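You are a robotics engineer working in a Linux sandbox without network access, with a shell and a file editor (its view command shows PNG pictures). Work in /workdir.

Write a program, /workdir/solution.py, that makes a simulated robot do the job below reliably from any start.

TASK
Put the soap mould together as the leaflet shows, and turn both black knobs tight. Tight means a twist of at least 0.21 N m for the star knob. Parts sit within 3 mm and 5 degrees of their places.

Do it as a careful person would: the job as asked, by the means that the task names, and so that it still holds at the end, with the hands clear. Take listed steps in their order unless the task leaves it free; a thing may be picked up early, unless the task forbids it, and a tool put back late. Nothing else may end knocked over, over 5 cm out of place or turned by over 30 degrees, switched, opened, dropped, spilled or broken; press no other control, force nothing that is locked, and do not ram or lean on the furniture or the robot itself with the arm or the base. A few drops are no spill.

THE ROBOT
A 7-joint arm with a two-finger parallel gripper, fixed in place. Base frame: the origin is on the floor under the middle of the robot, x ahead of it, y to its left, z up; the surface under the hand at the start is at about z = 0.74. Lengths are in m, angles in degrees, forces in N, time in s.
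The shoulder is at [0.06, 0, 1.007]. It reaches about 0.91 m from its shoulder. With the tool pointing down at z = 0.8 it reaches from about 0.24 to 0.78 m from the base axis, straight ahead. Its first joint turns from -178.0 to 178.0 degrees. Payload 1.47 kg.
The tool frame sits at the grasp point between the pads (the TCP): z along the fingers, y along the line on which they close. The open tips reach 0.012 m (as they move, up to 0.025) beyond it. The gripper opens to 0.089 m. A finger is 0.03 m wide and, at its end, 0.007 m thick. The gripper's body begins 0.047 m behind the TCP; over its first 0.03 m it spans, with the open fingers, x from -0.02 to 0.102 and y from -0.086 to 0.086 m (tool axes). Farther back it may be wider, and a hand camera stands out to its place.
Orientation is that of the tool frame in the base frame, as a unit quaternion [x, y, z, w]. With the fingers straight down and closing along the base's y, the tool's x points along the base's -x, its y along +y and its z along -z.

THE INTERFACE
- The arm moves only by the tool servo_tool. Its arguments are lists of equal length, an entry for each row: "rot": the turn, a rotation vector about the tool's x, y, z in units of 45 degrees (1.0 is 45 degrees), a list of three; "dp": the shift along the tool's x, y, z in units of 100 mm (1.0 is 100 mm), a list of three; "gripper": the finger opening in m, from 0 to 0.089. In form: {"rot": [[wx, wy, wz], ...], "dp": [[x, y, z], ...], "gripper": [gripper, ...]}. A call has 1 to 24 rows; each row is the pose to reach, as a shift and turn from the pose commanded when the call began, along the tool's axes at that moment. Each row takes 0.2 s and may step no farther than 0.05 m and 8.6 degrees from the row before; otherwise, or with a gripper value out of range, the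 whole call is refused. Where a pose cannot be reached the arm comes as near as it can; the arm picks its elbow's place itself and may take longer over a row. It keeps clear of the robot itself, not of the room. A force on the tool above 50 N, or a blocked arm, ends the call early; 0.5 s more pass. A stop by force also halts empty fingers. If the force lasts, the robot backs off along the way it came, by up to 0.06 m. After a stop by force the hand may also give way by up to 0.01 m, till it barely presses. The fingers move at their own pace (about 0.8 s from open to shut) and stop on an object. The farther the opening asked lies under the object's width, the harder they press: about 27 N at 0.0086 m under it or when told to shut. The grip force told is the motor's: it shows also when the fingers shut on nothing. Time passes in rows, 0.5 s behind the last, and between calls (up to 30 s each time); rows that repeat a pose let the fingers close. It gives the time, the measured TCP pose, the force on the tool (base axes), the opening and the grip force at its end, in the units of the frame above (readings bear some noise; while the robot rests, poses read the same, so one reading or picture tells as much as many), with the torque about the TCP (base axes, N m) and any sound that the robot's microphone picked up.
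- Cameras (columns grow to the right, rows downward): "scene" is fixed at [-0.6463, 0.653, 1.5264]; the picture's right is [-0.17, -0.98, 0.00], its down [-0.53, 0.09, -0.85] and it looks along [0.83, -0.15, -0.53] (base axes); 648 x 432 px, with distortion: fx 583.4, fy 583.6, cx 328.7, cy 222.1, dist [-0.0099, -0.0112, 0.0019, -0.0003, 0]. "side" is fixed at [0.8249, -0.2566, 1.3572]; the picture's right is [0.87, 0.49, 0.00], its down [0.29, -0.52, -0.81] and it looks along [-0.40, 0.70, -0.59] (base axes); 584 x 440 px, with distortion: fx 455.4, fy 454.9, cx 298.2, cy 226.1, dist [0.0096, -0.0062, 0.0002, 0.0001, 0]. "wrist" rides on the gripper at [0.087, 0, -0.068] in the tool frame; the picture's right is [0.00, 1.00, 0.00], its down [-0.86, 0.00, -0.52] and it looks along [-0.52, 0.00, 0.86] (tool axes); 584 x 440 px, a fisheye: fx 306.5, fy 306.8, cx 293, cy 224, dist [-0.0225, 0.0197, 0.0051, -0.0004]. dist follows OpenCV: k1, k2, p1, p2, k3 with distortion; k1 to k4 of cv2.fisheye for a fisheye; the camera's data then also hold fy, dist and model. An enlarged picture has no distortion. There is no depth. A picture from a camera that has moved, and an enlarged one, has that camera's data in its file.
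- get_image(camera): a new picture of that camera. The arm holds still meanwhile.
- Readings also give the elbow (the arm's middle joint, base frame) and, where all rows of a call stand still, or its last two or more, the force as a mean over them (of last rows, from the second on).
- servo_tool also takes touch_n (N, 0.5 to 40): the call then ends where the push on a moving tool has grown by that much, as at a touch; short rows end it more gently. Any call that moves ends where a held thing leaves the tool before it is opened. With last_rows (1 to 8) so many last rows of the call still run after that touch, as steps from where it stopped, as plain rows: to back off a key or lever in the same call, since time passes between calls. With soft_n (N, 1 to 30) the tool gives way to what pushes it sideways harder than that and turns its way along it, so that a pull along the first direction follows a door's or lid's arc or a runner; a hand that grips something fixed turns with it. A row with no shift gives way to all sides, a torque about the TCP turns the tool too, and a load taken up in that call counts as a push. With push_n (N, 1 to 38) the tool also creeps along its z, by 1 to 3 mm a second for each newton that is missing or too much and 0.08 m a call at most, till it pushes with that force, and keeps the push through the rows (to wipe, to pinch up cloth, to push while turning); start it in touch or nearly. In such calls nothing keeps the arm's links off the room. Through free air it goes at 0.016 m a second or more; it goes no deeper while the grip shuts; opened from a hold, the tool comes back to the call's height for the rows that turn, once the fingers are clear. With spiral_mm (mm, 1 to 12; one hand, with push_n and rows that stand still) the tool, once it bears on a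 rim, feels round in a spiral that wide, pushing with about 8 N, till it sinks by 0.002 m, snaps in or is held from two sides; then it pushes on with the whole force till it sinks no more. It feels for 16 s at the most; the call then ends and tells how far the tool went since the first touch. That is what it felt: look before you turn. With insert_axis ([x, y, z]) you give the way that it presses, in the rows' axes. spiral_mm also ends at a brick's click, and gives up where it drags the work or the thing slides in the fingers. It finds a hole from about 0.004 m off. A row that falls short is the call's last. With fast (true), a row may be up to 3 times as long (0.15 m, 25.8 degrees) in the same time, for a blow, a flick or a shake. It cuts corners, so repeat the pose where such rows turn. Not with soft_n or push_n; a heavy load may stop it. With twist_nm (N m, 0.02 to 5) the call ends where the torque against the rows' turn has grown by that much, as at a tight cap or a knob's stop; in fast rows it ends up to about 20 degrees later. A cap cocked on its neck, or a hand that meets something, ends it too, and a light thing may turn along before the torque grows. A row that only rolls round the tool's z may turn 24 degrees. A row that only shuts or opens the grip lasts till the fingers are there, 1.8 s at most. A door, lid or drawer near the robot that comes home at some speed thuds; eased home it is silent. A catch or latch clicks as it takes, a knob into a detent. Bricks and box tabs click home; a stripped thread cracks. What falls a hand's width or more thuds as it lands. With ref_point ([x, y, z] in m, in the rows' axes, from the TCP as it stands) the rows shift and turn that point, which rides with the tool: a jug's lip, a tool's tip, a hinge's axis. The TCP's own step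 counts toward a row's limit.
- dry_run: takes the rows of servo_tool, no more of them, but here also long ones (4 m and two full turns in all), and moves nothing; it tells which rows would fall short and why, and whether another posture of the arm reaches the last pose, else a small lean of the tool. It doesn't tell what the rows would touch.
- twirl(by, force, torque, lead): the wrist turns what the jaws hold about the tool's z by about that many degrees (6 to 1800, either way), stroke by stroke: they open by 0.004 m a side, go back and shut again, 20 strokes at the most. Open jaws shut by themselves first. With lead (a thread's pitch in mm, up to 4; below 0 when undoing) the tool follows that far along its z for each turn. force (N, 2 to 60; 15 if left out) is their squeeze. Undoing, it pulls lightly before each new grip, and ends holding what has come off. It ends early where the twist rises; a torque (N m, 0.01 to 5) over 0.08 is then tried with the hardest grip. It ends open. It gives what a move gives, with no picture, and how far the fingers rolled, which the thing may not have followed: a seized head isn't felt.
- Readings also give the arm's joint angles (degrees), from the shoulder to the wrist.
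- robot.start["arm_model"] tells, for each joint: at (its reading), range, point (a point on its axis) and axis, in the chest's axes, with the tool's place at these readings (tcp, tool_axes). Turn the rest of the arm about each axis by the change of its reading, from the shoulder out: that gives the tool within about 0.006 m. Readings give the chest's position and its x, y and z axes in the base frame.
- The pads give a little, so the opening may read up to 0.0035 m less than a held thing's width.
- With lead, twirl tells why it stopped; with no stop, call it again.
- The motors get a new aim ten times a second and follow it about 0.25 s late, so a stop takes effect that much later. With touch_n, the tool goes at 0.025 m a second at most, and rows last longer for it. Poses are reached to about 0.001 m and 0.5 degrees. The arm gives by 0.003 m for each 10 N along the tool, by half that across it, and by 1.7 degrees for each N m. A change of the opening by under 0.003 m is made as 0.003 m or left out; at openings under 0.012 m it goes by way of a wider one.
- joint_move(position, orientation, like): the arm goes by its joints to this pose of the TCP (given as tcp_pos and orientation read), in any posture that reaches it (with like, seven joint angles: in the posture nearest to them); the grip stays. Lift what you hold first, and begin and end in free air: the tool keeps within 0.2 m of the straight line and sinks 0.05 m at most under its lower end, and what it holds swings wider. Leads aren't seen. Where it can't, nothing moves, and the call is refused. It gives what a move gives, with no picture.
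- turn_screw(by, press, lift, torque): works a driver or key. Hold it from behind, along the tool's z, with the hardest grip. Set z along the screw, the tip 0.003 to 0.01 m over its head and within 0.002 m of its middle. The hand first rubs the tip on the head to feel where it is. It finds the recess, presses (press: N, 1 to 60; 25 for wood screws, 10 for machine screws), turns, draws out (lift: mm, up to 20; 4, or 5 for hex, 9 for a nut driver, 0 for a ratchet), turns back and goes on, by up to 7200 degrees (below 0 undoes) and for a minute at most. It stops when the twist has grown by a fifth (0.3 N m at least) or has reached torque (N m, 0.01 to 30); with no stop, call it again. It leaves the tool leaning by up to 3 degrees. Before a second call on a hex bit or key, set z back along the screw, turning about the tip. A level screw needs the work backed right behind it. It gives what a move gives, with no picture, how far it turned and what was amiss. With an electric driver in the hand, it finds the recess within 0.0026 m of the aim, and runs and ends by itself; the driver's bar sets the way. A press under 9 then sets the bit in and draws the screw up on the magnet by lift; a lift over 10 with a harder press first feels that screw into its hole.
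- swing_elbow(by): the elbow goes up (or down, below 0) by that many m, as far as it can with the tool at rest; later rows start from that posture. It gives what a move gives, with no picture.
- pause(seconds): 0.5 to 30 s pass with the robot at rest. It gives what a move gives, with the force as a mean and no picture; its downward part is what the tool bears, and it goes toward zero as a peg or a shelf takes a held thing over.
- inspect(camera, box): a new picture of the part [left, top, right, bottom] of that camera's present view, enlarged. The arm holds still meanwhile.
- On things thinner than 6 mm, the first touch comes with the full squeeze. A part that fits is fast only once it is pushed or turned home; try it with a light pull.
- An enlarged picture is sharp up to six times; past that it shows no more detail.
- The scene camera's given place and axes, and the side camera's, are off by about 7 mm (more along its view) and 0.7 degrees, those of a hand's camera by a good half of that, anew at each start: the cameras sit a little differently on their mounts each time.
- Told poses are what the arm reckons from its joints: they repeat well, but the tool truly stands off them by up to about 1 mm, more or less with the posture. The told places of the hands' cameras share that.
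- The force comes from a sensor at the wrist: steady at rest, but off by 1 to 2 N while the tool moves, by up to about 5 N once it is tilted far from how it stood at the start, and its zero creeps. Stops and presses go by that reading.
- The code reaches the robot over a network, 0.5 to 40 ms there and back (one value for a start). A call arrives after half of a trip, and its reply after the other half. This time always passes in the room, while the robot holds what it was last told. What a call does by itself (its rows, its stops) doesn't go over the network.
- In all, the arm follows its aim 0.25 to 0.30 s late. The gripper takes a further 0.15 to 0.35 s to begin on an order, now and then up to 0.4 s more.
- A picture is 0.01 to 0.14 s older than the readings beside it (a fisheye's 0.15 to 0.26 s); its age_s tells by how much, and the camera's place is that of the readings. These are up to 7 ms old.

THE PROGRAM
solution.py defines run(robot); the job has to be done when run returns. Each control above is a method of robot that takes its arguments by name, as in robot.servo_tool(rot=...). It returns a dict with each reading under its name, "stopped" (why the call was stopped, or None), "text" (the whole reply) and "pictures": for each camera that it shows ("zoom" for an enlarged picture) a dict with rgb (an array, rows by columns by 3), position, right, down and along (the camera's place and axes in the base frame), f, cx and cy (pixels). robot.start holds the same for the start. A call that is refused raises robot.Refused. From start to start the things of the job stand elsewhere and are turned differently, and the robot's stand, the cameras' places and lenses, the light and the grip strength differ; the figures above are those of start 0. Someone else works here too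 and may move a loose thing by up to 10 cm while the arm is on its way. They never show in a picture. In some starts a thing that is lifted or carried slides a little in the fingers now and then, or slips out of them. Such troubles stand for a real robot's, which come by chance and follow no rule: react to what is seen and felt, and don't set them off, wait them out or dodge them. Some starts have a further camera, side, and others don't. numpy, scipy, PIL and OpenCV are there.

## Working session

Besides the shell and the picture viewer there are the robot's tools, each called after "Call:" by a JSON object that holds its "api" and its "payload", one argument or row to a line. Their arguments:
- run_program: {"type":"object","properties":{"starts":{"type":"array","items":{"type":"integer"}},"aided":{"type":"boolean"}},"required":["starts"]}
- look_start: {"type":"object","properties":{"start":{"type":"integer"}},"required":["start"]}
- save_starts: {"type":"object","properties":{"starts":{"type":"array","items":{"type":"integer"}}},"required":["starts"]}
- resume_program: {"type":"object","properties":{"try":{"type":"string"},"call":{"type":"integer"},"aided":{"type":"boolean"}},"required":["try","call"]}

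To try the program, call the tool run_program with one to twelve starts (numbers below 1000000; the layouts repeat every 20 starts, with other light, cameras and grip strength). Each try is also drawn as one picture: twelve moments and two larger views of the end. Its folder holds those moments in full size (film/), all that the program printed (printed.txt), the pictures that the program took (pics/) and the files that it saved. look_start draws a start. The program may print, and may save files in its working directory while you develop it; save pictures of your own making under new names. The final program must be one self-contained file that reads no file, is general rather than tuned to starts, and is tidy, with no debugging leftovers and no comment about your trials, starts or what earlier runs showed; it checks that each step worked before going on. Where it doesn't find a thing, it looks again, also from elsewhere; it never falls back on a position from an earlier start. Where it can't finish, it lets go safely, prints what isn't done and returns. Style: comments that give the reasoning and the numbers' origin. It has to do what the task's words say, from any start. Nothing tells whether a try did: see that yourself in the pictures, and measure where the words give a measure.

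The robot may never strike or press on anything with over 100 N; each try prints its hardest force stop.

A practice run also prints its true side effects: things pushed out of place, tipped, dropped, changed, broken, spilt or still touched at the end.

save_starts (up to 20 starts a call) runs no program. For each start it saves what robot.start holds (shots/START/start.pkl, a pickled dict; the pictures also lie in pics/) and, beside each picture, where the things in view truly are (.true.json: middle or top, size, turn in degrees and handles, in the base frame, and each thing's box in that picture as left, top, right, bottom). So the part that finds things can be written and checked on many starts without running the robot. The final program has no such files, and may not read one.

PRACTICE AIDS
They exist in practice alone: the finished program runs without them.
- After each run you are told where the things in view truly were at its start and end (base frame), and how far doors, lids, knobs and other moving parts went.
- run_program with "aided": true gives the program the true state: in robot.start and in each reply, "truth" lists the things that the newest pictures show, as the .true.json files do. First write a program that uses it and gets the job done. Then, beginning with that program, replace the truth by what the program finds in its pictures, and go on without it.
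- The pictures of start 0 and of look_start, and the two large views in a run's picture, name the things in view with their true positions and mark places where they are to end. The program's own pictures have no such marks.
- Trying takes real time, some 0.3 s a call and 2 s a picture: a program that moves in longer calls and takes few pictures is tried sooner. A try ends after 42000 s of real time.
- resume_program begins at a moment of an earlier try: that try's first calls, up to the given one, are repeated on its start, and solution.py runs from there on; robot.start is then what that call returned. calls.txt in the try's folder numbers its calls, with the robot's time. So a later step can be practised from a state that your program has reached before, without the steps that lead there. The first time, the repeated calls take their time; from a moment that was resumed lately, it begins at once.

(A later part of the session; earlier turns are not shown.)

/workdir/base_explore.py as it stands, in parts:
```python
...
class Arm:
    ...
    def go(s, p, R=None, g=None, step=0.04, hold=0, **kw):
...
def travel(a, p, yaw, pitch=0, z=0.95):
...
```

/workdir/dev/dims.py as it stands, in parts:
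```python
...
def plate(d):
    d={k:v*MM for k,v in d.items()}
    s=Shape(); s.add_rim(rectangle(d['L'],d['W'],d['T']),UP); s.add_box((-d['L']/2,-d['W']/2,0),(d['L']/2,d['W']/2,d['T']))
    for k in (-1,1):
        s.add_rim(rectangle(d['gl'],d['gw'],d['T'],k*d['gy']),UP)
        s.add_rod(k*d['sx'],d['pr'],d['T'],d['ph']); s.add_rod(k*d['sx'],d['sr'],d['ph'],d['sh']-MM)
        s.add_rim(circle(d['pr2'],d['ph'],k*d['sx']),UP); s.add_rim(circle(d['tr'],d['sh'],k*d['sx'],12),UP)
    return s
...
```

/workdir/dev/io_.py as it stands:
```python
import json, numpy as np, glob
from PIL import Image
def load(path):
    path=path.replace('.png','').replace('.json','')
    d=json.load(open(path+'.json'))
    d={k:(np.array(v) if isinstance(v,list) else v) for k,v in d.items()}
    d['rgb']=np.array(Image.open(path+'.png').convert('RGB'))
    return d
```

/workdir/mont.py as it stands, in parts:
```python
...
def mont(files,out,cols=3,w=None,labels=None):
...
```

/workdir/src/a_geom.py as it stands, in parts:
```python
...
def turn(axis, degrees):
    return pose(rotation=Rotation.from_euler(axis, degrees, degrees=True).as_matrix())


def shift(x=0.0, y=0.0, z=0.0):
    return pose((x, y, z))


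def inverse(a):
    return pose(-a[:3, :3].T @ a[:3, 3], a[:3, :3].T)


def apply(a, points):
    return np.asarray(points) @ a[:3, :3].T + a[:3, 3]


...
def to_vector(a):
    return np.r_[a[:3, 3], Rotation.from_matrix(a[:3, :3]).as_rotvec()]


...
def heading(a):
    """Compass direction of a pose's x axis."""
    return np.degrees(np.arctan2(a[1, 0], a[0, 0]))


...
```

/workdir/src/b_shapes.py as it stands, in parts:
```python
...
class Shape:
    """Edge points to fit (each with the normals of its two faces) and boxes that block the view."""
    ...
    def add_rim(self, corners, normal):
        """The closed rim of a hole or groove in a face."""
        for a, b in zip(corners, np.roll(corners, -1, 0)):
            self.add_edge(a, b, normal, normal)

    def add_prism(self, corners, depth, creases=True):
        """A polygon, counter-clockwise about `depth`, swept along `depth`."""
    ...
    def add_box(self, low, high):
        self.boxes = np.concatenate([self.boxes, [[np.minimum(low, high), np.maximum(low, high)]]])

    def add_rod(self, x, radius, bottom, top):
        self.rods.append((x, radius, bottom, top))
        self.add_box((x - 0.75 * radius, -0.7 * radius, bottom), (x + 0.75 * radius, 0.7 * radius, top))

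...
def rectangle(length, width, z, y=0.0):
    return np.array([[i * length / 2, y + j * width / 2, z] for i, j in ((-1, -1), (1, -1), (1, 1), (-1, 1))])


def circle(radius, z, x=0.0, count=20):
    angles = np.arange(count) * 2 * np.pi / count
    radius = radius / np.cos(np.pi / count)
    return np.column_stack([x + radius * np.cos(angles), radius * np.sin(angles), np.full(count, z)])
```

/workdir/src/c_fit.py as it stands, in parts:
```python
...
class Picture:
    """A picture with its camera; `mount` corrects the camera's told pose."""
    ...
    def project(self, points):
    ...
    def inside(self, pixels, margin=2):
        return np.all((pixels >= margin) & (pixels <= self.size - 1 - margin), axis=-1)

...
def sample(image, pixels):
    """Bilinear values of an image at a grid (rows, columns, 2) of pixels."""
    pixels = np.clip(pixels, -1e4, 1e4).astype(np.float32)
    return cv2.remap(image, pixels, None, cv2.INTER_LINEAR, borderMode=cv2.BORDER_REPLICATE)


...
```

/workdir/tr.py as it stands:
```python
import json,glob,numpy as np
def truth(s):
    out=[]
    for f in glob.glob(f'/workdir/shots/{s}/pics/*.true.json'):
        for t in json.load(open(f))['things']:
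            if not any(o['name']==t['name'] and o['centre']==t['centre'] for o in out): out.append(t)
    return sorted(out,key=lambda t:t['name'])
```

View /workdir/tmp/m.png

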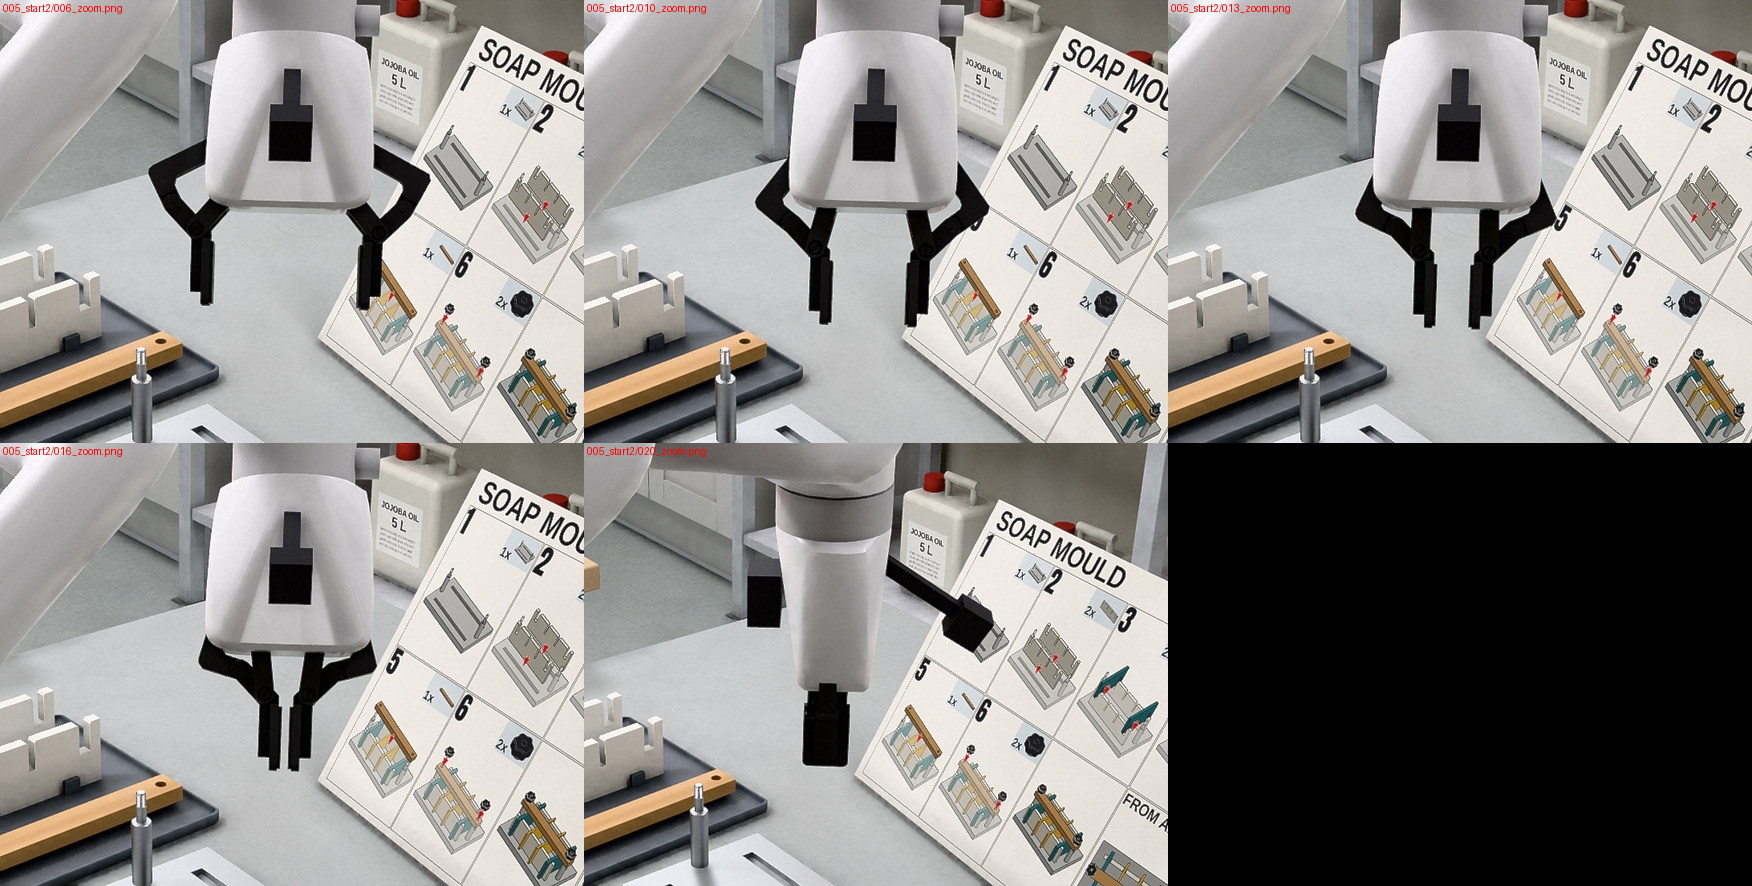

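```bash
cd /workdir
cat > dev/noise.py <<'E'
import sys,re; sys.path+=['/workdir','/workdir/dev']
from dims2 import *
np.set_printoptions(suppress=True,linewidth=150)
X=np.load('/workdir/tmp/X2.npy')
S=plate({'L': 250.0, 'W': 149.89, 'T': 16.0, 'gl': 202.24, 'gw': 11.85, 'gy': 45.02, 'sx': 112.02, 'pr': 7.9, 'pr2': 7.94, 'ph': 71.33, 'sr': 3.98, 'sh': 97.9, 'tr': 2.93})
g=shift(0.352,0.515,0.74)@turn('z',-44)@shift(-.35*MM,-.69*MM)@turn('z',-.19)
fs=sorted(glob.glob('/workdir/runs/005_start2/pics/*wrist.png'))[-21:]
E=[np.array(re.search(r'\[(.*?)\]',l).group(1).split(),float) for l in open('/workdir/runs/005_start2/printed.txt') if l.startswith('E ')]
for i,f in enumerate(fs):
    p=Picture(load(f),X)
    if i%7==0: c0=p.told[:3,3]-E[i]*MM; g1=fit([p],S,g,(3,3,3,1,1,1),2*MM).place; print(to_vector(inverse(g)@g1)[:3]*1000,np.degrees(to_vector(inverse(g)@g1)[3:]))
    r=fit([p],S,g1,(3,3,3,.01,.01,1),2*MM)
    print(E[i],((p.told[:3,3]-c0)*1000+[0,0,3*(i%7)]).round(1),((r.place-g1)[:3,3]*1000).round(2),round(heading(r.place),2),round(r.share,2))
E
python3 dev/noise.py
```

```text
[0.20470391 0.2475271  0.51332478] [ 0.23117031  0.13011157 -0.00515336]
[-0.6 -0.8 -0.1] [-0.6 -0.8 -0.1] [ 0.01 -0.01  0.01] -44.2 0.74
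[-0.1  0.2  0.1] [-0.6  0.  -0.2] [-0.37 -0.36 -0.43] -44.15 0.75
[ 0.6  0.1 -0.3] [ 0.2  0.2 -0.2] [-0.4   0.04 -0.47] -44.16 0.75
[-0.2  0.3 -0.3] [-0.7  0.3 -0.3] [-0.08 -0.32 -0.46] -44.17 0.76
[ 0.6  0.  -0.1] [ 0.2  0.1 -0.2] [-0.19 -0.2  -0.23] -44.16 0.72
[-0.7 -0.5  0. ] [-0.8 -0.6 -0.1] [-0.18 -0.17 -0.32] -44.14 0.8
[ 0.7  0.6 -0.2] [ 0.4  0.4 -0.3] [-0.26 -0.14 -0.21] -44.17 0.77
[ 1.6386983  -0.54312686 -0.58487147] [ 0.02912366 -0.02994745 -0.18917259]
[-0.1 -1.  -0.7] [-0.1 -1.  -0.7] [ 0.02 -0.02 -0.  ] -44.38 0.71
[ 0.2  0.3 -0.5] [ 0.2  0.3 -0.7] [-0.87  1.55  0.97] -44.27 0.73
[0.2 0.5 0.6] [0.2 0.2 0.2] [-0.88  1.46  0.92] -44.27 0.75
[ 0.1 -0.7  0.2] [-0.5 -1.7 -0. ] [-0.8   1.11  0.96] -44.26 0.75
[-0.3  0.7  0.4] [-0.8  0.3  0.1] [-1.15  1.12  0.78] -44.27 0.73
[-0.1 -0.7  0.5] [-0.1 -0.8  0.1] [-0.55  1.1   0.68] -44.3 0.76
[0.2 0.4 0.2] [0.1 0.1 0.1] [-1.01  1.2   1.07] -44.28 0.78
[-0.80343117  0.56378499  1.60812124] [0.39415318 0.0106413  0.09707356]
[-0.6 -0.4  0.8] [-0.6 -0.4  0.8] [-0.   -0.    0.01] -44.09 0.87
[ 1.2 -0.5 -0.5] [ 1.  -0.3 -0.1] [ 0.21 -0.94 -1.06] -44.16 0.84
[-1.1  0.7  0.3] [-0.7  0.5  0.7] [ 0.25 -1.11 -1.14] -44.17 0.83
[ 0.6 -0.1  0. ] [0.8 0.  0.2] [ 0.66 -1.03 -1.36] -44.18 0.84
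[-0.2  0.  -0.2] [0.  0.1 0.3] [ 0.31 -0.9  -0.97] -44.17 0.85
[-0.3  0.2 -0.4] [ 0.   0.1 -0.2] [ 0.39 -1.13 -1.4 ] -44.16 0.85
[ 0.9 -0.1 -0.4] [ 1.1 -0.4 -0.1] [ 0.42 -1.44 -1.22] -44.18 0.82
```

```bash
cd /workdir && cat base_explore.py | sed "s/print('go err'.*/pass/" > solution.py; cat >> solution.py <<'E'

def run(robot):
    a = Arm(robot)
    out = open('log.txt', 'w')
    travel(a, [0.352, 0.515, 0.88], 30)
    a.go(a.p, hold=5)
    for name, d, w in [('x', [2e-4, 0, 0], [0, 0, 0]), ('-x', [-2e-4, 0, 0], [0, 0, 0]), ('y', [0, 2e-4, 0], [0, 0, 0]), ('z', [0, 0, -2e-4], [0, 0, 0]), ('z3', [0, 0, -2e-3], [0, 0, 0]), ('yaw', [0, 0, 0], [0, 0, .1]), ('rx', [0, 0, 0], [.1, 0, 0])]:
        p0 = a.p.copy(); R0 = a.R.copy()
        for i in range(12):
            r = a.go(a.p + d, Rot.from_rotvec(w, degrees=True).as_matrix() @ a.R, hold=2)
            print(name, ((a.p - p0) * 1000).round(1), ((np.array(r['tcp_pos']) - p0) * 1000).round(1), np.degrees(Rot.from_matrix(Rot.from_quat(r['orientation']).as_matrix() @ R0.T).as_rotvec()).round(1), r['joint angles'], file=out)
    out.close()
E
```

```text
(no output)
```

Call:
{"api": "run_program", "payload": {
  "starts": [2],
  "aided": true
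}}

```text
start 2: the program ran to its end; ended at 105 s after 88 calls; force stops 0; side effects: none; picture: runs/006_start2/film.png
truly, at the start (base frame, m): soap mould plate middle [0.352, 0.515, 0.789], turned -44.0 degrees; mould side board middle [0.078, 0.752, 0.775], turned 48.0 degrees; mould end board middle [0.505, 0.356, 0.772], turned 43.0 degrees; mould divider middle [0.543, 0.315, 0.772], turned 43.0 degrees; mould side board middle [0.13, 0.705, 0.775], turned 48.0 degrees; mould end board middle [0.581, 0.274, 0.772], turned 43.0 degrees; mould divider middle [0.619, 0.233, 0.772], turned 43.0 degrees; wooden clamp bar middle [0.186, 0.655, 0.759], turned 48.0 degrees; star knob middle [0.434, 0.241, 0.754], turned -47.0 degrees; star knob middle [0.502, 0.168, 0.754], turned -47.0 degrees; second soap mould tray middle [0.526, 0.259, 0.749], turned -47.0 degrees; soap mould leaflet middle [0.594, 0.697, 0.873], turned -52.0 degrees
truly, at the end (base frame, m): soap mould plate middle [0.352, 0.515, 0.789], turned -44.0 degrees; mould side board middle [0.078, 0.752, 0.775], turned 48.0 degrees; mould end board middle [0.505, 0.356, 0.772], turned 43.0 degrees; mould divider middle [0.543, 0.315, 0.772], turned 43.0 degrees; mould side board middle [0.13, 0.705, 0.775], turned 48.0 degrees; mould end board middle [0.581, 0.274, 0.772], turned 43.0 degrees; mould divider middle [0.619, 0.233, 0.772], turned 43.0 degrees; wooden clamp bar middle [0.186, 0.655, 0.759], turned 48.0 degrees; star knob middle [0.434, 0.241, 0.754], turned -47.0 degrees; star knob middle [0.502, 0.168, 0.754], turned -47.0 degrees; soap mould leaflet middle [0.594, 0.697, 0.873], turned -52.0 degrees; first soap mould tray middle [0.134, 0.702,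 0.749], turned -42.0 degrees; second soap mould tray middle [0.526, 0.259, 0.749], turned -47.0 degrees
```

```bash
cd /workdir && d=$(ls -d runs/* | tail -1); ls $d; cat $d/log.txt | tr -s ' ' | tr -d ','
```

```text
calls.txt
film
film.png
log.txt
pics
printed.txt
solution.py
x [0.2 0. 0. ] [ 0.2 -0.5 0.1] [-0.1 0.2 0. ] [61.4 28.1 -1.3 93.6 0.9 58.5 29.8]
x [0.4 0. 0. ] [ 0.2 -0.5 0.1] [-0.1 0.2 0. ] [61.4 28.1 -1.3 93.6 0.9 58.5 29.8]
x [0.6 0. 0. ] [ 0.2 -0.5 0.1] [-0.1 0.2 0. ] [61.4 28.1 -1.3 93.6 0.9 58.5 29.8]
x [0.8 0. 0. ] [ 0.9 -0.8 0.2] [-0.1 0.3 0. ] [61.3 28.1 -1.3 93.5 1.0 58.5 29.7]
x [1. 0. 0.] [ 0.9 -0.8 0.3] [-0.1 0.2 0. ] [61.3 28.1 -1.3 93.5 1.0 58.5 29.7]
x [1.2 0. 0. ] [ 0.9 -0.8 0.2] [-0.1 0.2 0. ] [61.3 28.1 -1.3 93.5 1.0 58.5 29.7]
x [1.4 0. 0. ] [1.1 0. 0.1] [-0.1 0.2 0. ] [61.3 28.3 -1.3 93.2 1.0 58.6 29.7]
x [1.6 0. 0. ] [ 2.3 -0.2 0.2] [-0.1 0.3 0. ] [61.2 28.3 -1.3 93.2 1.0 58.7 29.6]
x [1.8 0. 0. ] [ 2.3 -0.2 0.3] [-0.1 0.2 0. ] [61.2 28.3 -1.3 93.2 1.0 58.7 29.6]
x [2. 0. 0.] [ 2.3 -0.2 0.3] [-0.1 0.2 0. ] [61.2 28.3 -1.3 93.2 1.0 58.7 29.6]
x [2.2 0. 0. ] [ 2.3 -0.2 0.3] [-0.1 0.2 0. ] [61.2 28.3 -1.3 93.2 1.0 58.7 29.6]
x [2.4 0. 0. ] [ 2.3 -0.2 0.3] [-0.1 0.2 0. ] [61.2 28.3 -1.3 93.2 1.0 58.7 29.6]
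-x [-0.2 0. 0. ] [-0.1 -0.2 0.3] [-0.1 0.2 0. ] [61.2 28.3 -1.3 93.2 1.0 58.7 29.6]
-x [-0.4 0. 0. ] [-0.1 -0.2 0.3] [-0.1 0.2 0. ] [61.2 28.3 -1.3 93.2 1.0 58.7 29.6]
-x [-0.6 0. 0. ] [-0.1 -0.2 0.3] [-0.1 0.2 0. ] [61.2 28.3 -1.3 93.2 1.0 58.7 29.6]
-x [-0.8 0. 0. ] [-0.1 -0.2 0.3] [-0.1 0.2 0. ] [61.2 28.3 -1.3 93.2 1.0 58.7 29.6]
-x [-1. 0. 0.] [-0.1 -0.2 0.3] [-0.1 0.2 0. ] [61.2 28.3 -1.3 93.2 1.0 58.7 29.6]
-x [-1.2 0. 0. ] [-1.1 0.1 0. ] [-0.1 0.2 0. ] [61.3 28.3 -1.2 93.2 0.9 58.6 29.7]
-x [-1.4 0. 0. ] [-1.1 0.1 0. ] [-0.1 0.2 0. ] [61.3 28.3 -1.2 93.2 0.9 58.6 29.7]
-x [-1.6 0. 0. ] [-1.1 0.1 0. ] [-0.1 0.2 0. ] [61.3 28.3 -1.2 93.2 0.9 58.6 29.7]
-x [-1.8 0. 0. ] [-1.4 -0.8 0.1] [-0.1 0.2 0. ] [61.3 28.1 -1.2 93.5 0.9 58.5 29.7]
-x [-2. 0. 0.] [-1.4 -0.8 0.1] [-0.1 0.2 0. ] [61.3 28.1 -1.2 93.5 0.9 58.5 29.7]
-x [-2.2 0. 0. ] [-2.4 -0.5 0.2] [-0.1 0.2 0. ] [61.4 28.0 -1.2 93.6 0.9 58.5 29.8]
-x [-2.4 0. 0. ] [-2.3 -0.5 0.2] [-0.1 0.2 0. ] [61.4 28.1 -1.2 93.6 0.9 58.5 29.8]
y [0. 0.2 0. ] [ 0.1 -0.5 0.2] [-0.1 0.2 0. ] [61.4 28.1 -1.2 93.6 0.9 58.5 29.8]
y [0. 0.4 0. ] [ 0. -0.5 0.2] [-0.1 0.2 0. ] [61.4 28.1 -1.2 93.6 0.9 58.5 29.8]
y [0. 0.6 0. ] [0.4 0.5 0.2] [-0.1 0.2 0. ] [61.4 28.2 -1.2 93.3 0.9 58.6 29.8]
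y [0. 0.8 0. ] [0.4 0.5 0.2] [-0.1 0.2 0. ] [61.4 28.2 -1.2 93.3 0.9 58.6 29.8]
y [0. 1. 0.] [0.4 0.5 0.2] [-0.1 0.2 0. ] [61.4 28.2 -1.2 93.3 0.9 58.6 29.8]
y [0. 1.2 0. ] [0.4 0.5 0.2] [-0.1 0.2 0. ] [61.4 28.2 -1.2 93.3 0.9 58.6 29.8]
y [0. 1.4 0. ] [0.4 0.5 0.2] [-0.1 0.2 0. ] [61.4 28.2 -1.2 93.3 0.9 58.6 29.8]
y [0. 1.6 0. ] [-0.3 1.8 0.2] [-0.1 0.2 0. ] [61.5 28.4 -1.2 93.1 0.9 58.7 29.9]
y [0. 1.8 0. ] [-0.3 1.8 0.2] [-0.1 0.2 0. ] [61.4 28.4 -1.2 93.1 0.9 58.7 29.9]
y [0. 2. 0.] [-0.3 1.7 0.2] [-0.1 0.2 0. ] [61.4 28.4 -1.2 93.1 0.9 58.7 29.9]
y [0. 2.2 0. ] [-0.3 1.8 0.2] [-0.1 0.2 0. ] [61.5 28.4 -1.2 93.1 0.9 58.7 29.9]
y [0. 2.4 0. ] [-0.2 2.7 0.2] [-0.1 0.2 0. ] [61.5 28.6 -1.2 92.8 0.9 58.8 30.0]
z [ 0. 0. -0.2] [-0.3 0.2 0.3] [-0.1 0.2 0. ] [61.5 28.6 -1.2 92.8 0.9 58.8 30.0]
z [ 0. 0. -0.4] [-0.3 0.2 0.3] [-0.1 0.2 0. ] [61.5 28.6 -1.2 92.8 0.9 58.8 30.0]
z [ 0. 0. -0.6] [-0.1 0.4 -0.9] [-0.1 0.3 0. ] [61.5 28.6 -1.2 92.9 0.9 58.7 30.0]
z [ 0. 0. -0.8] [ 0. 0.4 -0.8] [-0.1 0.2 0. ] [61.5 28.6 -1.2 92.9 0.9 58.7 30.0]
z [ 0. 0. -1.] [ 0. 0.4 -0.8] [-0.1 0.2 0. ] [61.5 28.6 -1.2 92.9 0.9 58.7 30.0]
z [ 0. 0. -1.2] [-0.1 0.4 -0.9] [-0.1 0.2 0. ] [61.5 28.6 -1.2 92.9 0.9 58.7 30.0]
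z [ 0. 0. -1.4] [-0.1 0.4 -0.8] [-0.1 0.2 0. ] [61.5 28.6 -1.2 92.9 0.9 58.7 30.0]
z [ 0. 0. -1.6] [ 0.2 0.1 -2.1] [-0.1 0.3 0. ] [61.5 28.7 -1.1 92.9 0.9 58.5 30.0]
z [ 0. 0. -1.8] [ 0.2 0.1 -2. ] [-0.1 0.2 0. ] [61.5 28.7 -1.1 92.9 0.9 58.5 30.0]
z [ 0. 0. -2.] [ 0.2 0.1 -2. ] [-0.1 0.2 0. ] [61.5 28.7 -1.1 92.9 0.9 58.5 30.0]
z [ 0. 0. -2.2] [ 0.2 0.1 -2. ] [-0.1 0.2 0. ] [61.5 28.7 -1.1 92.9 0.9 58.5 30.0]
z [ 0. 0. -2.4] [ 0.2 0.1 -2. ] [-0.1 0.2 0. ] [61.5 28.7 -1.1 92.9 0.9 58.5 30.0]
z3 [ 0. 0. -2.] [-0.2 0.1 -1.8] [-0.1 0.3 0. ] [61.4 28.8 -1.1 93.1 0.9 58.2 30.0]
z3 [ 0. 0. -4.] [-0.1 0.1 -3.7] [-0.1 0.3 0. ] [61.4 29.0 -1.1 93.3 0.9 57.9 30.0]
z3 [ 0. 0. -6.] [-0.1 0.1 -5.8] [-0.1 0.2 0. ] [61.4 29.1 -1.1 93.4 0.9 57.7 30.0]
z3 [ 0. 0. -8.] [-0.1 0.1 -7.7] [-0.1 0.2 0. ] [61.4 29.2 -1.1 93.5 0.9 57.4 30.0]
z3 [ 0. 0. -10.] [-0.2 -0.1 -9.8] [-0.1 0.2 0. ] [61.4 29.4 -1.1 93.7 0.9 57.1 30.0]
z3 [ 0. 0. -12.] [ -0.1 0.2 -11.5] [-0.1 0.2 0. ] [61.4 29.5 -1.1 93.8 0.9 56.9 30.0]
z3 [ 0. 0. -14.] [ 0. 0.1 -13.7] [-0.1 0.2 0. ] [61.4 29.6 -1.1 93.9 0.9 56.6 30.0]
z3 [ 0. 0. -16.] [ -0.3 -0.1 -15.8] [-0.1 0.2 0. ] [61.4 29.8 -1.0 94.1 0.9 56.3 30.0]
z3 [ 0. 0. -18.] [ -0.4 0. -17.9] [-0.1 0.3 0. ] [61.4 29.9 -1.0 94.2 0.9 56.0 30.0]
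z3 [ 0. 0. -20.] [ -0.5 0.1 -20. ] [-0.1 0.2 0. ] [61.3 30.1 -1.0 94.3 0.9 55.8 30.0]
z3 [ 0. 0. -22.] [ -0.2 0.1 -21.9] [-0.1 0.3 0. ] [61.3 30.3 -1.0 94.4 0.9 55.5 30.0]
z3 [ 0. 0. -24.] [ -0.2 0.2 -23.7] [-0.1 0.2 0. ] [61.3 30.4 -1.0 94.5 0.9 55.3 30.0]
yaw [0. 0. 0.] [-0.2 0.2 0.3] [-0.1 0.2 0. ] [61.3 30.4 -1.0 94.5 0.9 55.3 30.0]
yaw [0. 0. 0.] [-0.2 0.2 0.3] [-0.1 0.2 0. ] [61.3 30.4 -1.0 94.5 0.9 55.3 30.0]
yaw [0. 0. 0.] [-0.2 0.2 0.3] [-0.1 0.2 0. ] [61.3 30.4 -1.0 94.5 0.9 55.3 30.0]
yaw [0. 0. 0.] [-0.2 0.2 0.3] [-0.1 0.2 0.5] [61.2 30.4 -0.9 94.5 0.8 55.3 29.5]
yaw [0. 0. 0.] [-0.2 0.2 0.3] [-0.1 0.2 0.5] [61.2 30.4 -0.9 94.5 0.8 55.3 29.5]
yaw [0. 0. 0.] [-0.2 0.2 0.3] [-0.1 0.2 0.5] [61.2 30.4 -0.9 94.5 0.8 55.3 29.5]
yaw [0. 0. 0.] [-0.2 0.2 0.3] [-0.1 0.2 0.5] [61.2 30.4 -0.9 94.5 0.8 55.3 29.5]
yaw [0. 0. 0.] [-0.2 0.2 0.3] [-0.1 0.2 0.5] [61.2 30.4 -0.9 94.5 0.8 55.3 29.5]
yaw [0. 0. 0.] [-0.2 0.3 0.3] [-0.1 0.2 1. ] [61.2 30.4 -0.8 94.5 0.8 55.3 29.1]
yaw [0. 0. 0.] [-0.2 0.2 0.3] [-0.1 0.2 1. ] [61.2 30.4 -0.8 94.5 0.8 55.3 29.1]
yaw [0. 0. 0.] [-0.2 0.2 0.3] [-0.1 0.2 1. ] [61.2 30.4 -0.8 94.5 0.8 55.3 29.1]
yaw [0. 0. 0.] [-0.2 0.2 0.3] [-0.1 0.2 1. ] [61.2 30.4 -0.8 94.5 0.8 55.3 29.1]
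rx [0. 0. 0.] [-0.2 0.2 0.3] [-0.1 0.2 -0.2] [61.2 30.4 -0.8 94.5 0.8 55.3 29.1]
rx [0. 0. 0.] [-0.2 0.2 0.3] [-0.1 0.2 -0.2] [61.2 30.4 -0.8 94.5 0.8 55.3 29.1]
rx [0. 0. 0.] [-0.3 0.1 0.3] [ 0.4 0.1 -0.2] [61.1 30.0 -0.7 95.2 0.9 54.5 29.0]
rx [0. 0. 0.] [-0.2 0.1 0.3] [ 0.4 0.1 -0.2] [61.1 30.0 -0.7 95.2 0.9 54.5 29.0]
rx [0. 0. 0.] [-0.2 0.1 0.3] [ 0.4 0.1 -0.2] [61.1 30.0 -0.7 95.2 0.9 54.5 29.0]
rx [0. 0. 0.] [-0.3 0.1 0.3] [ 0.4 0.1 -0.2] [61.1 30.0 -0.7 95.2 0.9 54.5 29.0]
rx [0. 0. 0.] [-0.2 0.1 0.3] [ 0.4 0.1 -0.2] [61.1 30.0 -0.7 95.2 0.9 54.5 29.0]
rx [0. 0. 0.] [-0.3 0. 0.3] [ 0.9 0. -0.2] [61.0 29.7 -0.7 95.9 1.0 53.6 28.9]
rx [0. 0. 0.] [-0.3 0.1 0.3] [ 0.9 0. -0.2] [61.0 29.7 -0.7 95.9 1.0 53.6 28.9]
rx [0. 0. 0.] [-0.3 0.1 0.3] [ 0.9 0. -0.2] [61.0 29.7 -0.7 95.9 1.0 53.6 28.9]
rx [0. 0. 0.] [-0.3 0.1 0.3] [ 0.9 0. -0.2] [61.0 29.7 -0.7 95.9 1.0 53.6 28.9]
rx [0. 0. 0.] [-0.3 0.1 0.3] [ 0.9 0. -0.2] [61.0 29.7 -0.7 95.9 1.0 53.6 28.9]
```

Call:
{"api": "save_starts", "payload": {
  "starts": [20,21,22,23,24,25,26,27,28,29,30,31,32,33,34,35,36,37,38,39]
}}

```text
shots/20: start.pkl, pics/000_scene.true.json, pics/000_wrist.true.json, pics/000_side.true.json
shots/21: start.pkl, pics/000_scene.true.json, pics/000_wrist.true.json, pics/000_side.true.json
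shots/22: start.pkl, pics/000_scene.true.json, pics/000_wrist.true.json, pics/000_side.true.json
shots/23: start.pkl, pics/000_scene.true.json, pics/000_wrist.true.json, pics/000_side.true.json
shots/24: start.pkl, pics/000_scene.true.json, pics/000_wrist.true.json, pics/000_side.true.json
shots/25: start.pkl, pics/000_scene.true.json, pics/000_wrist.true.json, pics/000_side.true.json
shots/26: start.pkl, pics/000_scene.true.json, pics/000_wrist.true.json, pics/000_side.true.json
shots/27: start.pkl, pics/000_scene.true.json, pics/000_wrist.true.json, pics/000_side.true.json
shots/28: start.pkl, pics/000_scene.true.json, pics/000_wrist.true.json, pics/000_side.true.json
shots/29: start.pkl, pics/000_scene.true.json, pics/000_wrist.true.json, pics/000_side.true.json
shots/30: start.pkl, pics/000_scene.true.json, pics/000_wrist.true.json, pics/000_side.true.json
shots/31: start.pkl, pics/000_scene.true.json, pics/000_wrist.true.json, pics/000_side.true.json
shots/32: start.pkl, pics/000_scene.true.json, pics/000_wrist.true.json, pics/000_side.true.json
shots/33: start.pkl, pics/000_scene.true.json, pics/000_wrist.true.json, pics/000_side.true.json
shots/34: start.pkl, pics/000_scene.true.json, pics/000_wrist.true.json, pics/000_side.true.json
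shots/35: start.pkl, pics/000_scene.true.json, pics/000_wrist.true.json, pics/000_side.true.json
shots/36: start.pkl, pics/000_scene.true.json, pics/000_wrist.true.json, pics/000_side.true.json
shots/37: start.pkl, pics/000_scene.true.json, pics/000_wrist.true.json, pics/000_side.true.json
shots/38: start.pkl, pics/000_scene.true.json, pics/000_wrist.true.json, pics/000_side.true.json
shots/39: start.pkl, pics/000_scene.true.json, pics/000_wrist.true.json, pics/000_side.true.json
```

```bash
cd /workdir
cat >> src/b_shapes.py <<'E'
# The kit's sizes, measured on close-up pictures of its parts.
TABLE = 0.74
TRAY_FLOOR = TABLE + 5 * MM
PLATE_TOP = 17.5 * MM             # over the table; the plate's own origin lies in its top face
GROOVE_Y, GROOVE_DEPTH = 45 * MM, 6 * MM
STUD_X, SHOULDER, STUD_TOP = 112 * MM, 55.3 * MM, 82 * MM
END_X, DIVIDER_X = 83.3 * MM, 27.7 * MM
SLOT_DEPTH, CHAMFER = 28.3 * MM, 2 * MM


def plate_shape():
    shape = Shape()
    shape.add_rim(rectangle(0.25, 0.15, 0), UP)
    shape.add_box((-0.125, -0.075, -PLATE_TOP), (0.125, 0.075, 0))
    for side in (-1, 1):
        shape.add_rim(rectangle(202.2 * MM, 11.9 * MM, 0, side * GROOVE_Y), UP)
        shape.add_rod(side * STUD_X, 7.9 * MM, 0, SHOULDER)
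        shape.add_rod(side * STUD_X, 4 * MM, SHOULDER, STUD_TOP - MM)
        shape.add_rim(circle(7.9 * MM, SHOULDER, side * STUD_X), UP)
        shape.add_rim(circle(2.95 * MM, STUD_TOP, side * STUD_X, 12), UP)
    return shape


def board_shape(size, slots, opens):
    """A board along x with chamfered slots (middle, width) that open upward (1) or downward (-1)."""
    x, y, z = np.array(size) / 2
    corners, walls = [(-x, -z), (x, -z), (x, z)], [x]
    for middle, width in sorted(slots + [(-m, w) for m, w in slots], reverse=True):
        a, b = middle + width / 2, middle - width / 2
        corners += [(a + CHAMFER, z), (a, z - CHAMFER), (a, z - SLOT_DEPTH),
                    (b, z - SLOT_DEPTH), (b, z - CHAMFER), (b - CHAMFER, z)]
        walls += [a, b]
    shape = Shape()
    shape.add_prism([(opens * u, y, opens * w) for u, w in corners + [(-x, z)]], (0, -2 * y, 0))
    shape.add_box((-x, -y, -opens * z), (x, y, opens * (z - SLOT_DEPTH)))
    for a, b in zip(walls[::2], walls[1::2] + [-x]):
        shape.add_box((a, -y, -opens * z), (b, y, opens * (z - CHAMFER)))
        shape.add_box((a - CHAMFER, -y, -opens * z), (b + CHAMFER, y, opens * z))
    return shape


def bar_shape(size):
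    shape = Shape()
    shape.add_prism(rectangle(size[0], size[1], -size[2] / 2), size[2] * UP)
    shape.add_box(-size / 2, size / 2)
    for side in (-1, 1):
        for face in (-1, 1):
            shape.add_rim(circle(4.75 * MM, face * size[2] / 2, side * STUD_X), face * UP)
    return shape


def knob_shape(size):
    """Six lobes, two of them on the x axis, so that the pads each meet two lobes along y."""
    angles = np.radians(np.arange(0, 360, 6.0))
    rays = np.column_stack([np.cos(angles), np.sin(angles), 0 * angles])
    lobes = 1.2 * MM * np.cos(6 * angles)[:, None]
    top = size[2] / 2
    shape = Shape()
    shape.add_rim(rays * (14.3 * MM + lobes) + top * UP, UP)
    shape.add_rim(rays * (15.3 * MM + lobes) + (top - MM) * UP, UP)
    shape.add_rim(circle(4.25 * MM, top, count=40), UP)
    shape.add_box((-14 * MM, -8 * MM, -top), (14 * MM, 8 * MM, top - MM))
    shape.add_box((-8 * MM, -14 * MM, -top), (8 * MM, 14 * MM, top - MM))
    return shape


E
cat > dev/col.py <<'E'
import sys,pickle; sys.path+=['/workdir','/workdir/dev']
from dims import *
from tr import truth
np.set_printoptions(suppress=True,linewidth=150,precision=2)
from collections import defaultdict
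A=defaultdict(list); ims=[]
for s in range(40):
    d=pickle.load(open(f'/workdir/shots/{s}/start.pkl','rb')); p=Picture(d['pictures']['wrist'])
    T=truth(s); pl=[t for t in T if 'plate' in t['name']][0]; tr=[t for t in T if 'second' in t['name']]
    if s>=20: ims.append(p.rgb)
    c=np.array(pl['centre']); a=np.linspace(0,6.28,60); ring=np.c_[c[0]+.16*np.cos(a),c[1]+.16*np.sin(a),0*a+.74]
    uv=p.project(ring); ok=p.inside(uv)&(uv[:,1]<280)
    if ok.sum()<10: continue
    ref=np.median(sample(p.smooth,uv[ok][None])[0],0)
    g=np.linalg.norm(p.smooth[:,2:]-p.smooth[:,:-2],axis=2)/2
    A['ref'].append([*np.log(ref[[0,2]]/ref[1]),ref[1]/np.percentile(p.smooth[...,1],85)]); A['noise'].append([np.median(sample(g,uv[ok][None])),np.percentile(g,30),ref[1]])
    for t in T:
        if 'size' not in t or 'tray' in t['name'] or 'leaf' in t['name']: continue
        P=shift(*t['centre'])@turn('z',t['yaw']); L,W,H=t['size']
        pts=apply(P,[[x*L,0,H*.25 if 'plate' not in t['name'] else -.032] for x in (-.3,-.25,.25,.3,.22)])
        uv=p.project(pts)
        if (p.inside(uv)&(uv[:,1]<280)).all():
            v=np.median(sample(p.smooth,uv[None])[0],0)/ref+.03; A[t['name']].append([*np.log(v[[0,2]]/v[1]),v[1]])
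for k,v in A.items(): print(k,len(v),*np.percentile(v,[0,10,50,90,100],axis=0).T)
mont(ims,'/workdir/tmp/m.png',5,300)
E
python3 dev/col.py
```

```text
ref 40 [-0.54 -0.04 -0.01  0.04  0.09] [-0.09 -0.06 -0.02  0.03  0.16] [0.81 0.85 0.93 1.   1.1 ]
noise 40 [0.69 0.82 1.35 1.88 3.05] [0.61 0.67 0.84 1.13 1.17] [149.74 153.44 188.09 210.23 222.37]
soap mould plate 28 [-0.02 -0.01  0.01  0.01  0.03] [0.   0.01 0.03 0.04 0.09] [0.93 1.08 1.19 1.32 1.38]
star knob 45 [-0.11 -0.03 -0.    0.04  0.07] [-0.03  0.    0.05  0.1   0.16] [0.08 0.12 0.28 0.53 0.6 ]
mould end board 28 [-1.67 -1.45 -0.99 -0.54 -0.49] [-0.06 -0.01  0.06  0.07  0.07] [0.39 0.43 0.55 0.83 0.88]
mould divider 23 [0.14 0.19 0.25 0.26 0.26] [-2.27 -2.1  -1.85 -0.65 -0.41] [0.61 0.64 0.7  0.97 1.03]
wooden clamp bar 22 [0.06 0.18 0.24 0.27 0.29] [-0.61 -0.4  -0.33 -0.17 -0.03] [0.55 0.74 0.98 1.14 1.2 ]
mould side board 33 [-0.02 -0.01  0.03  0.05  0.06] [-0.05 -0.05 -0.03  0.01  0.06] [0.54 0.94 1.13 1.35 1.58]
```

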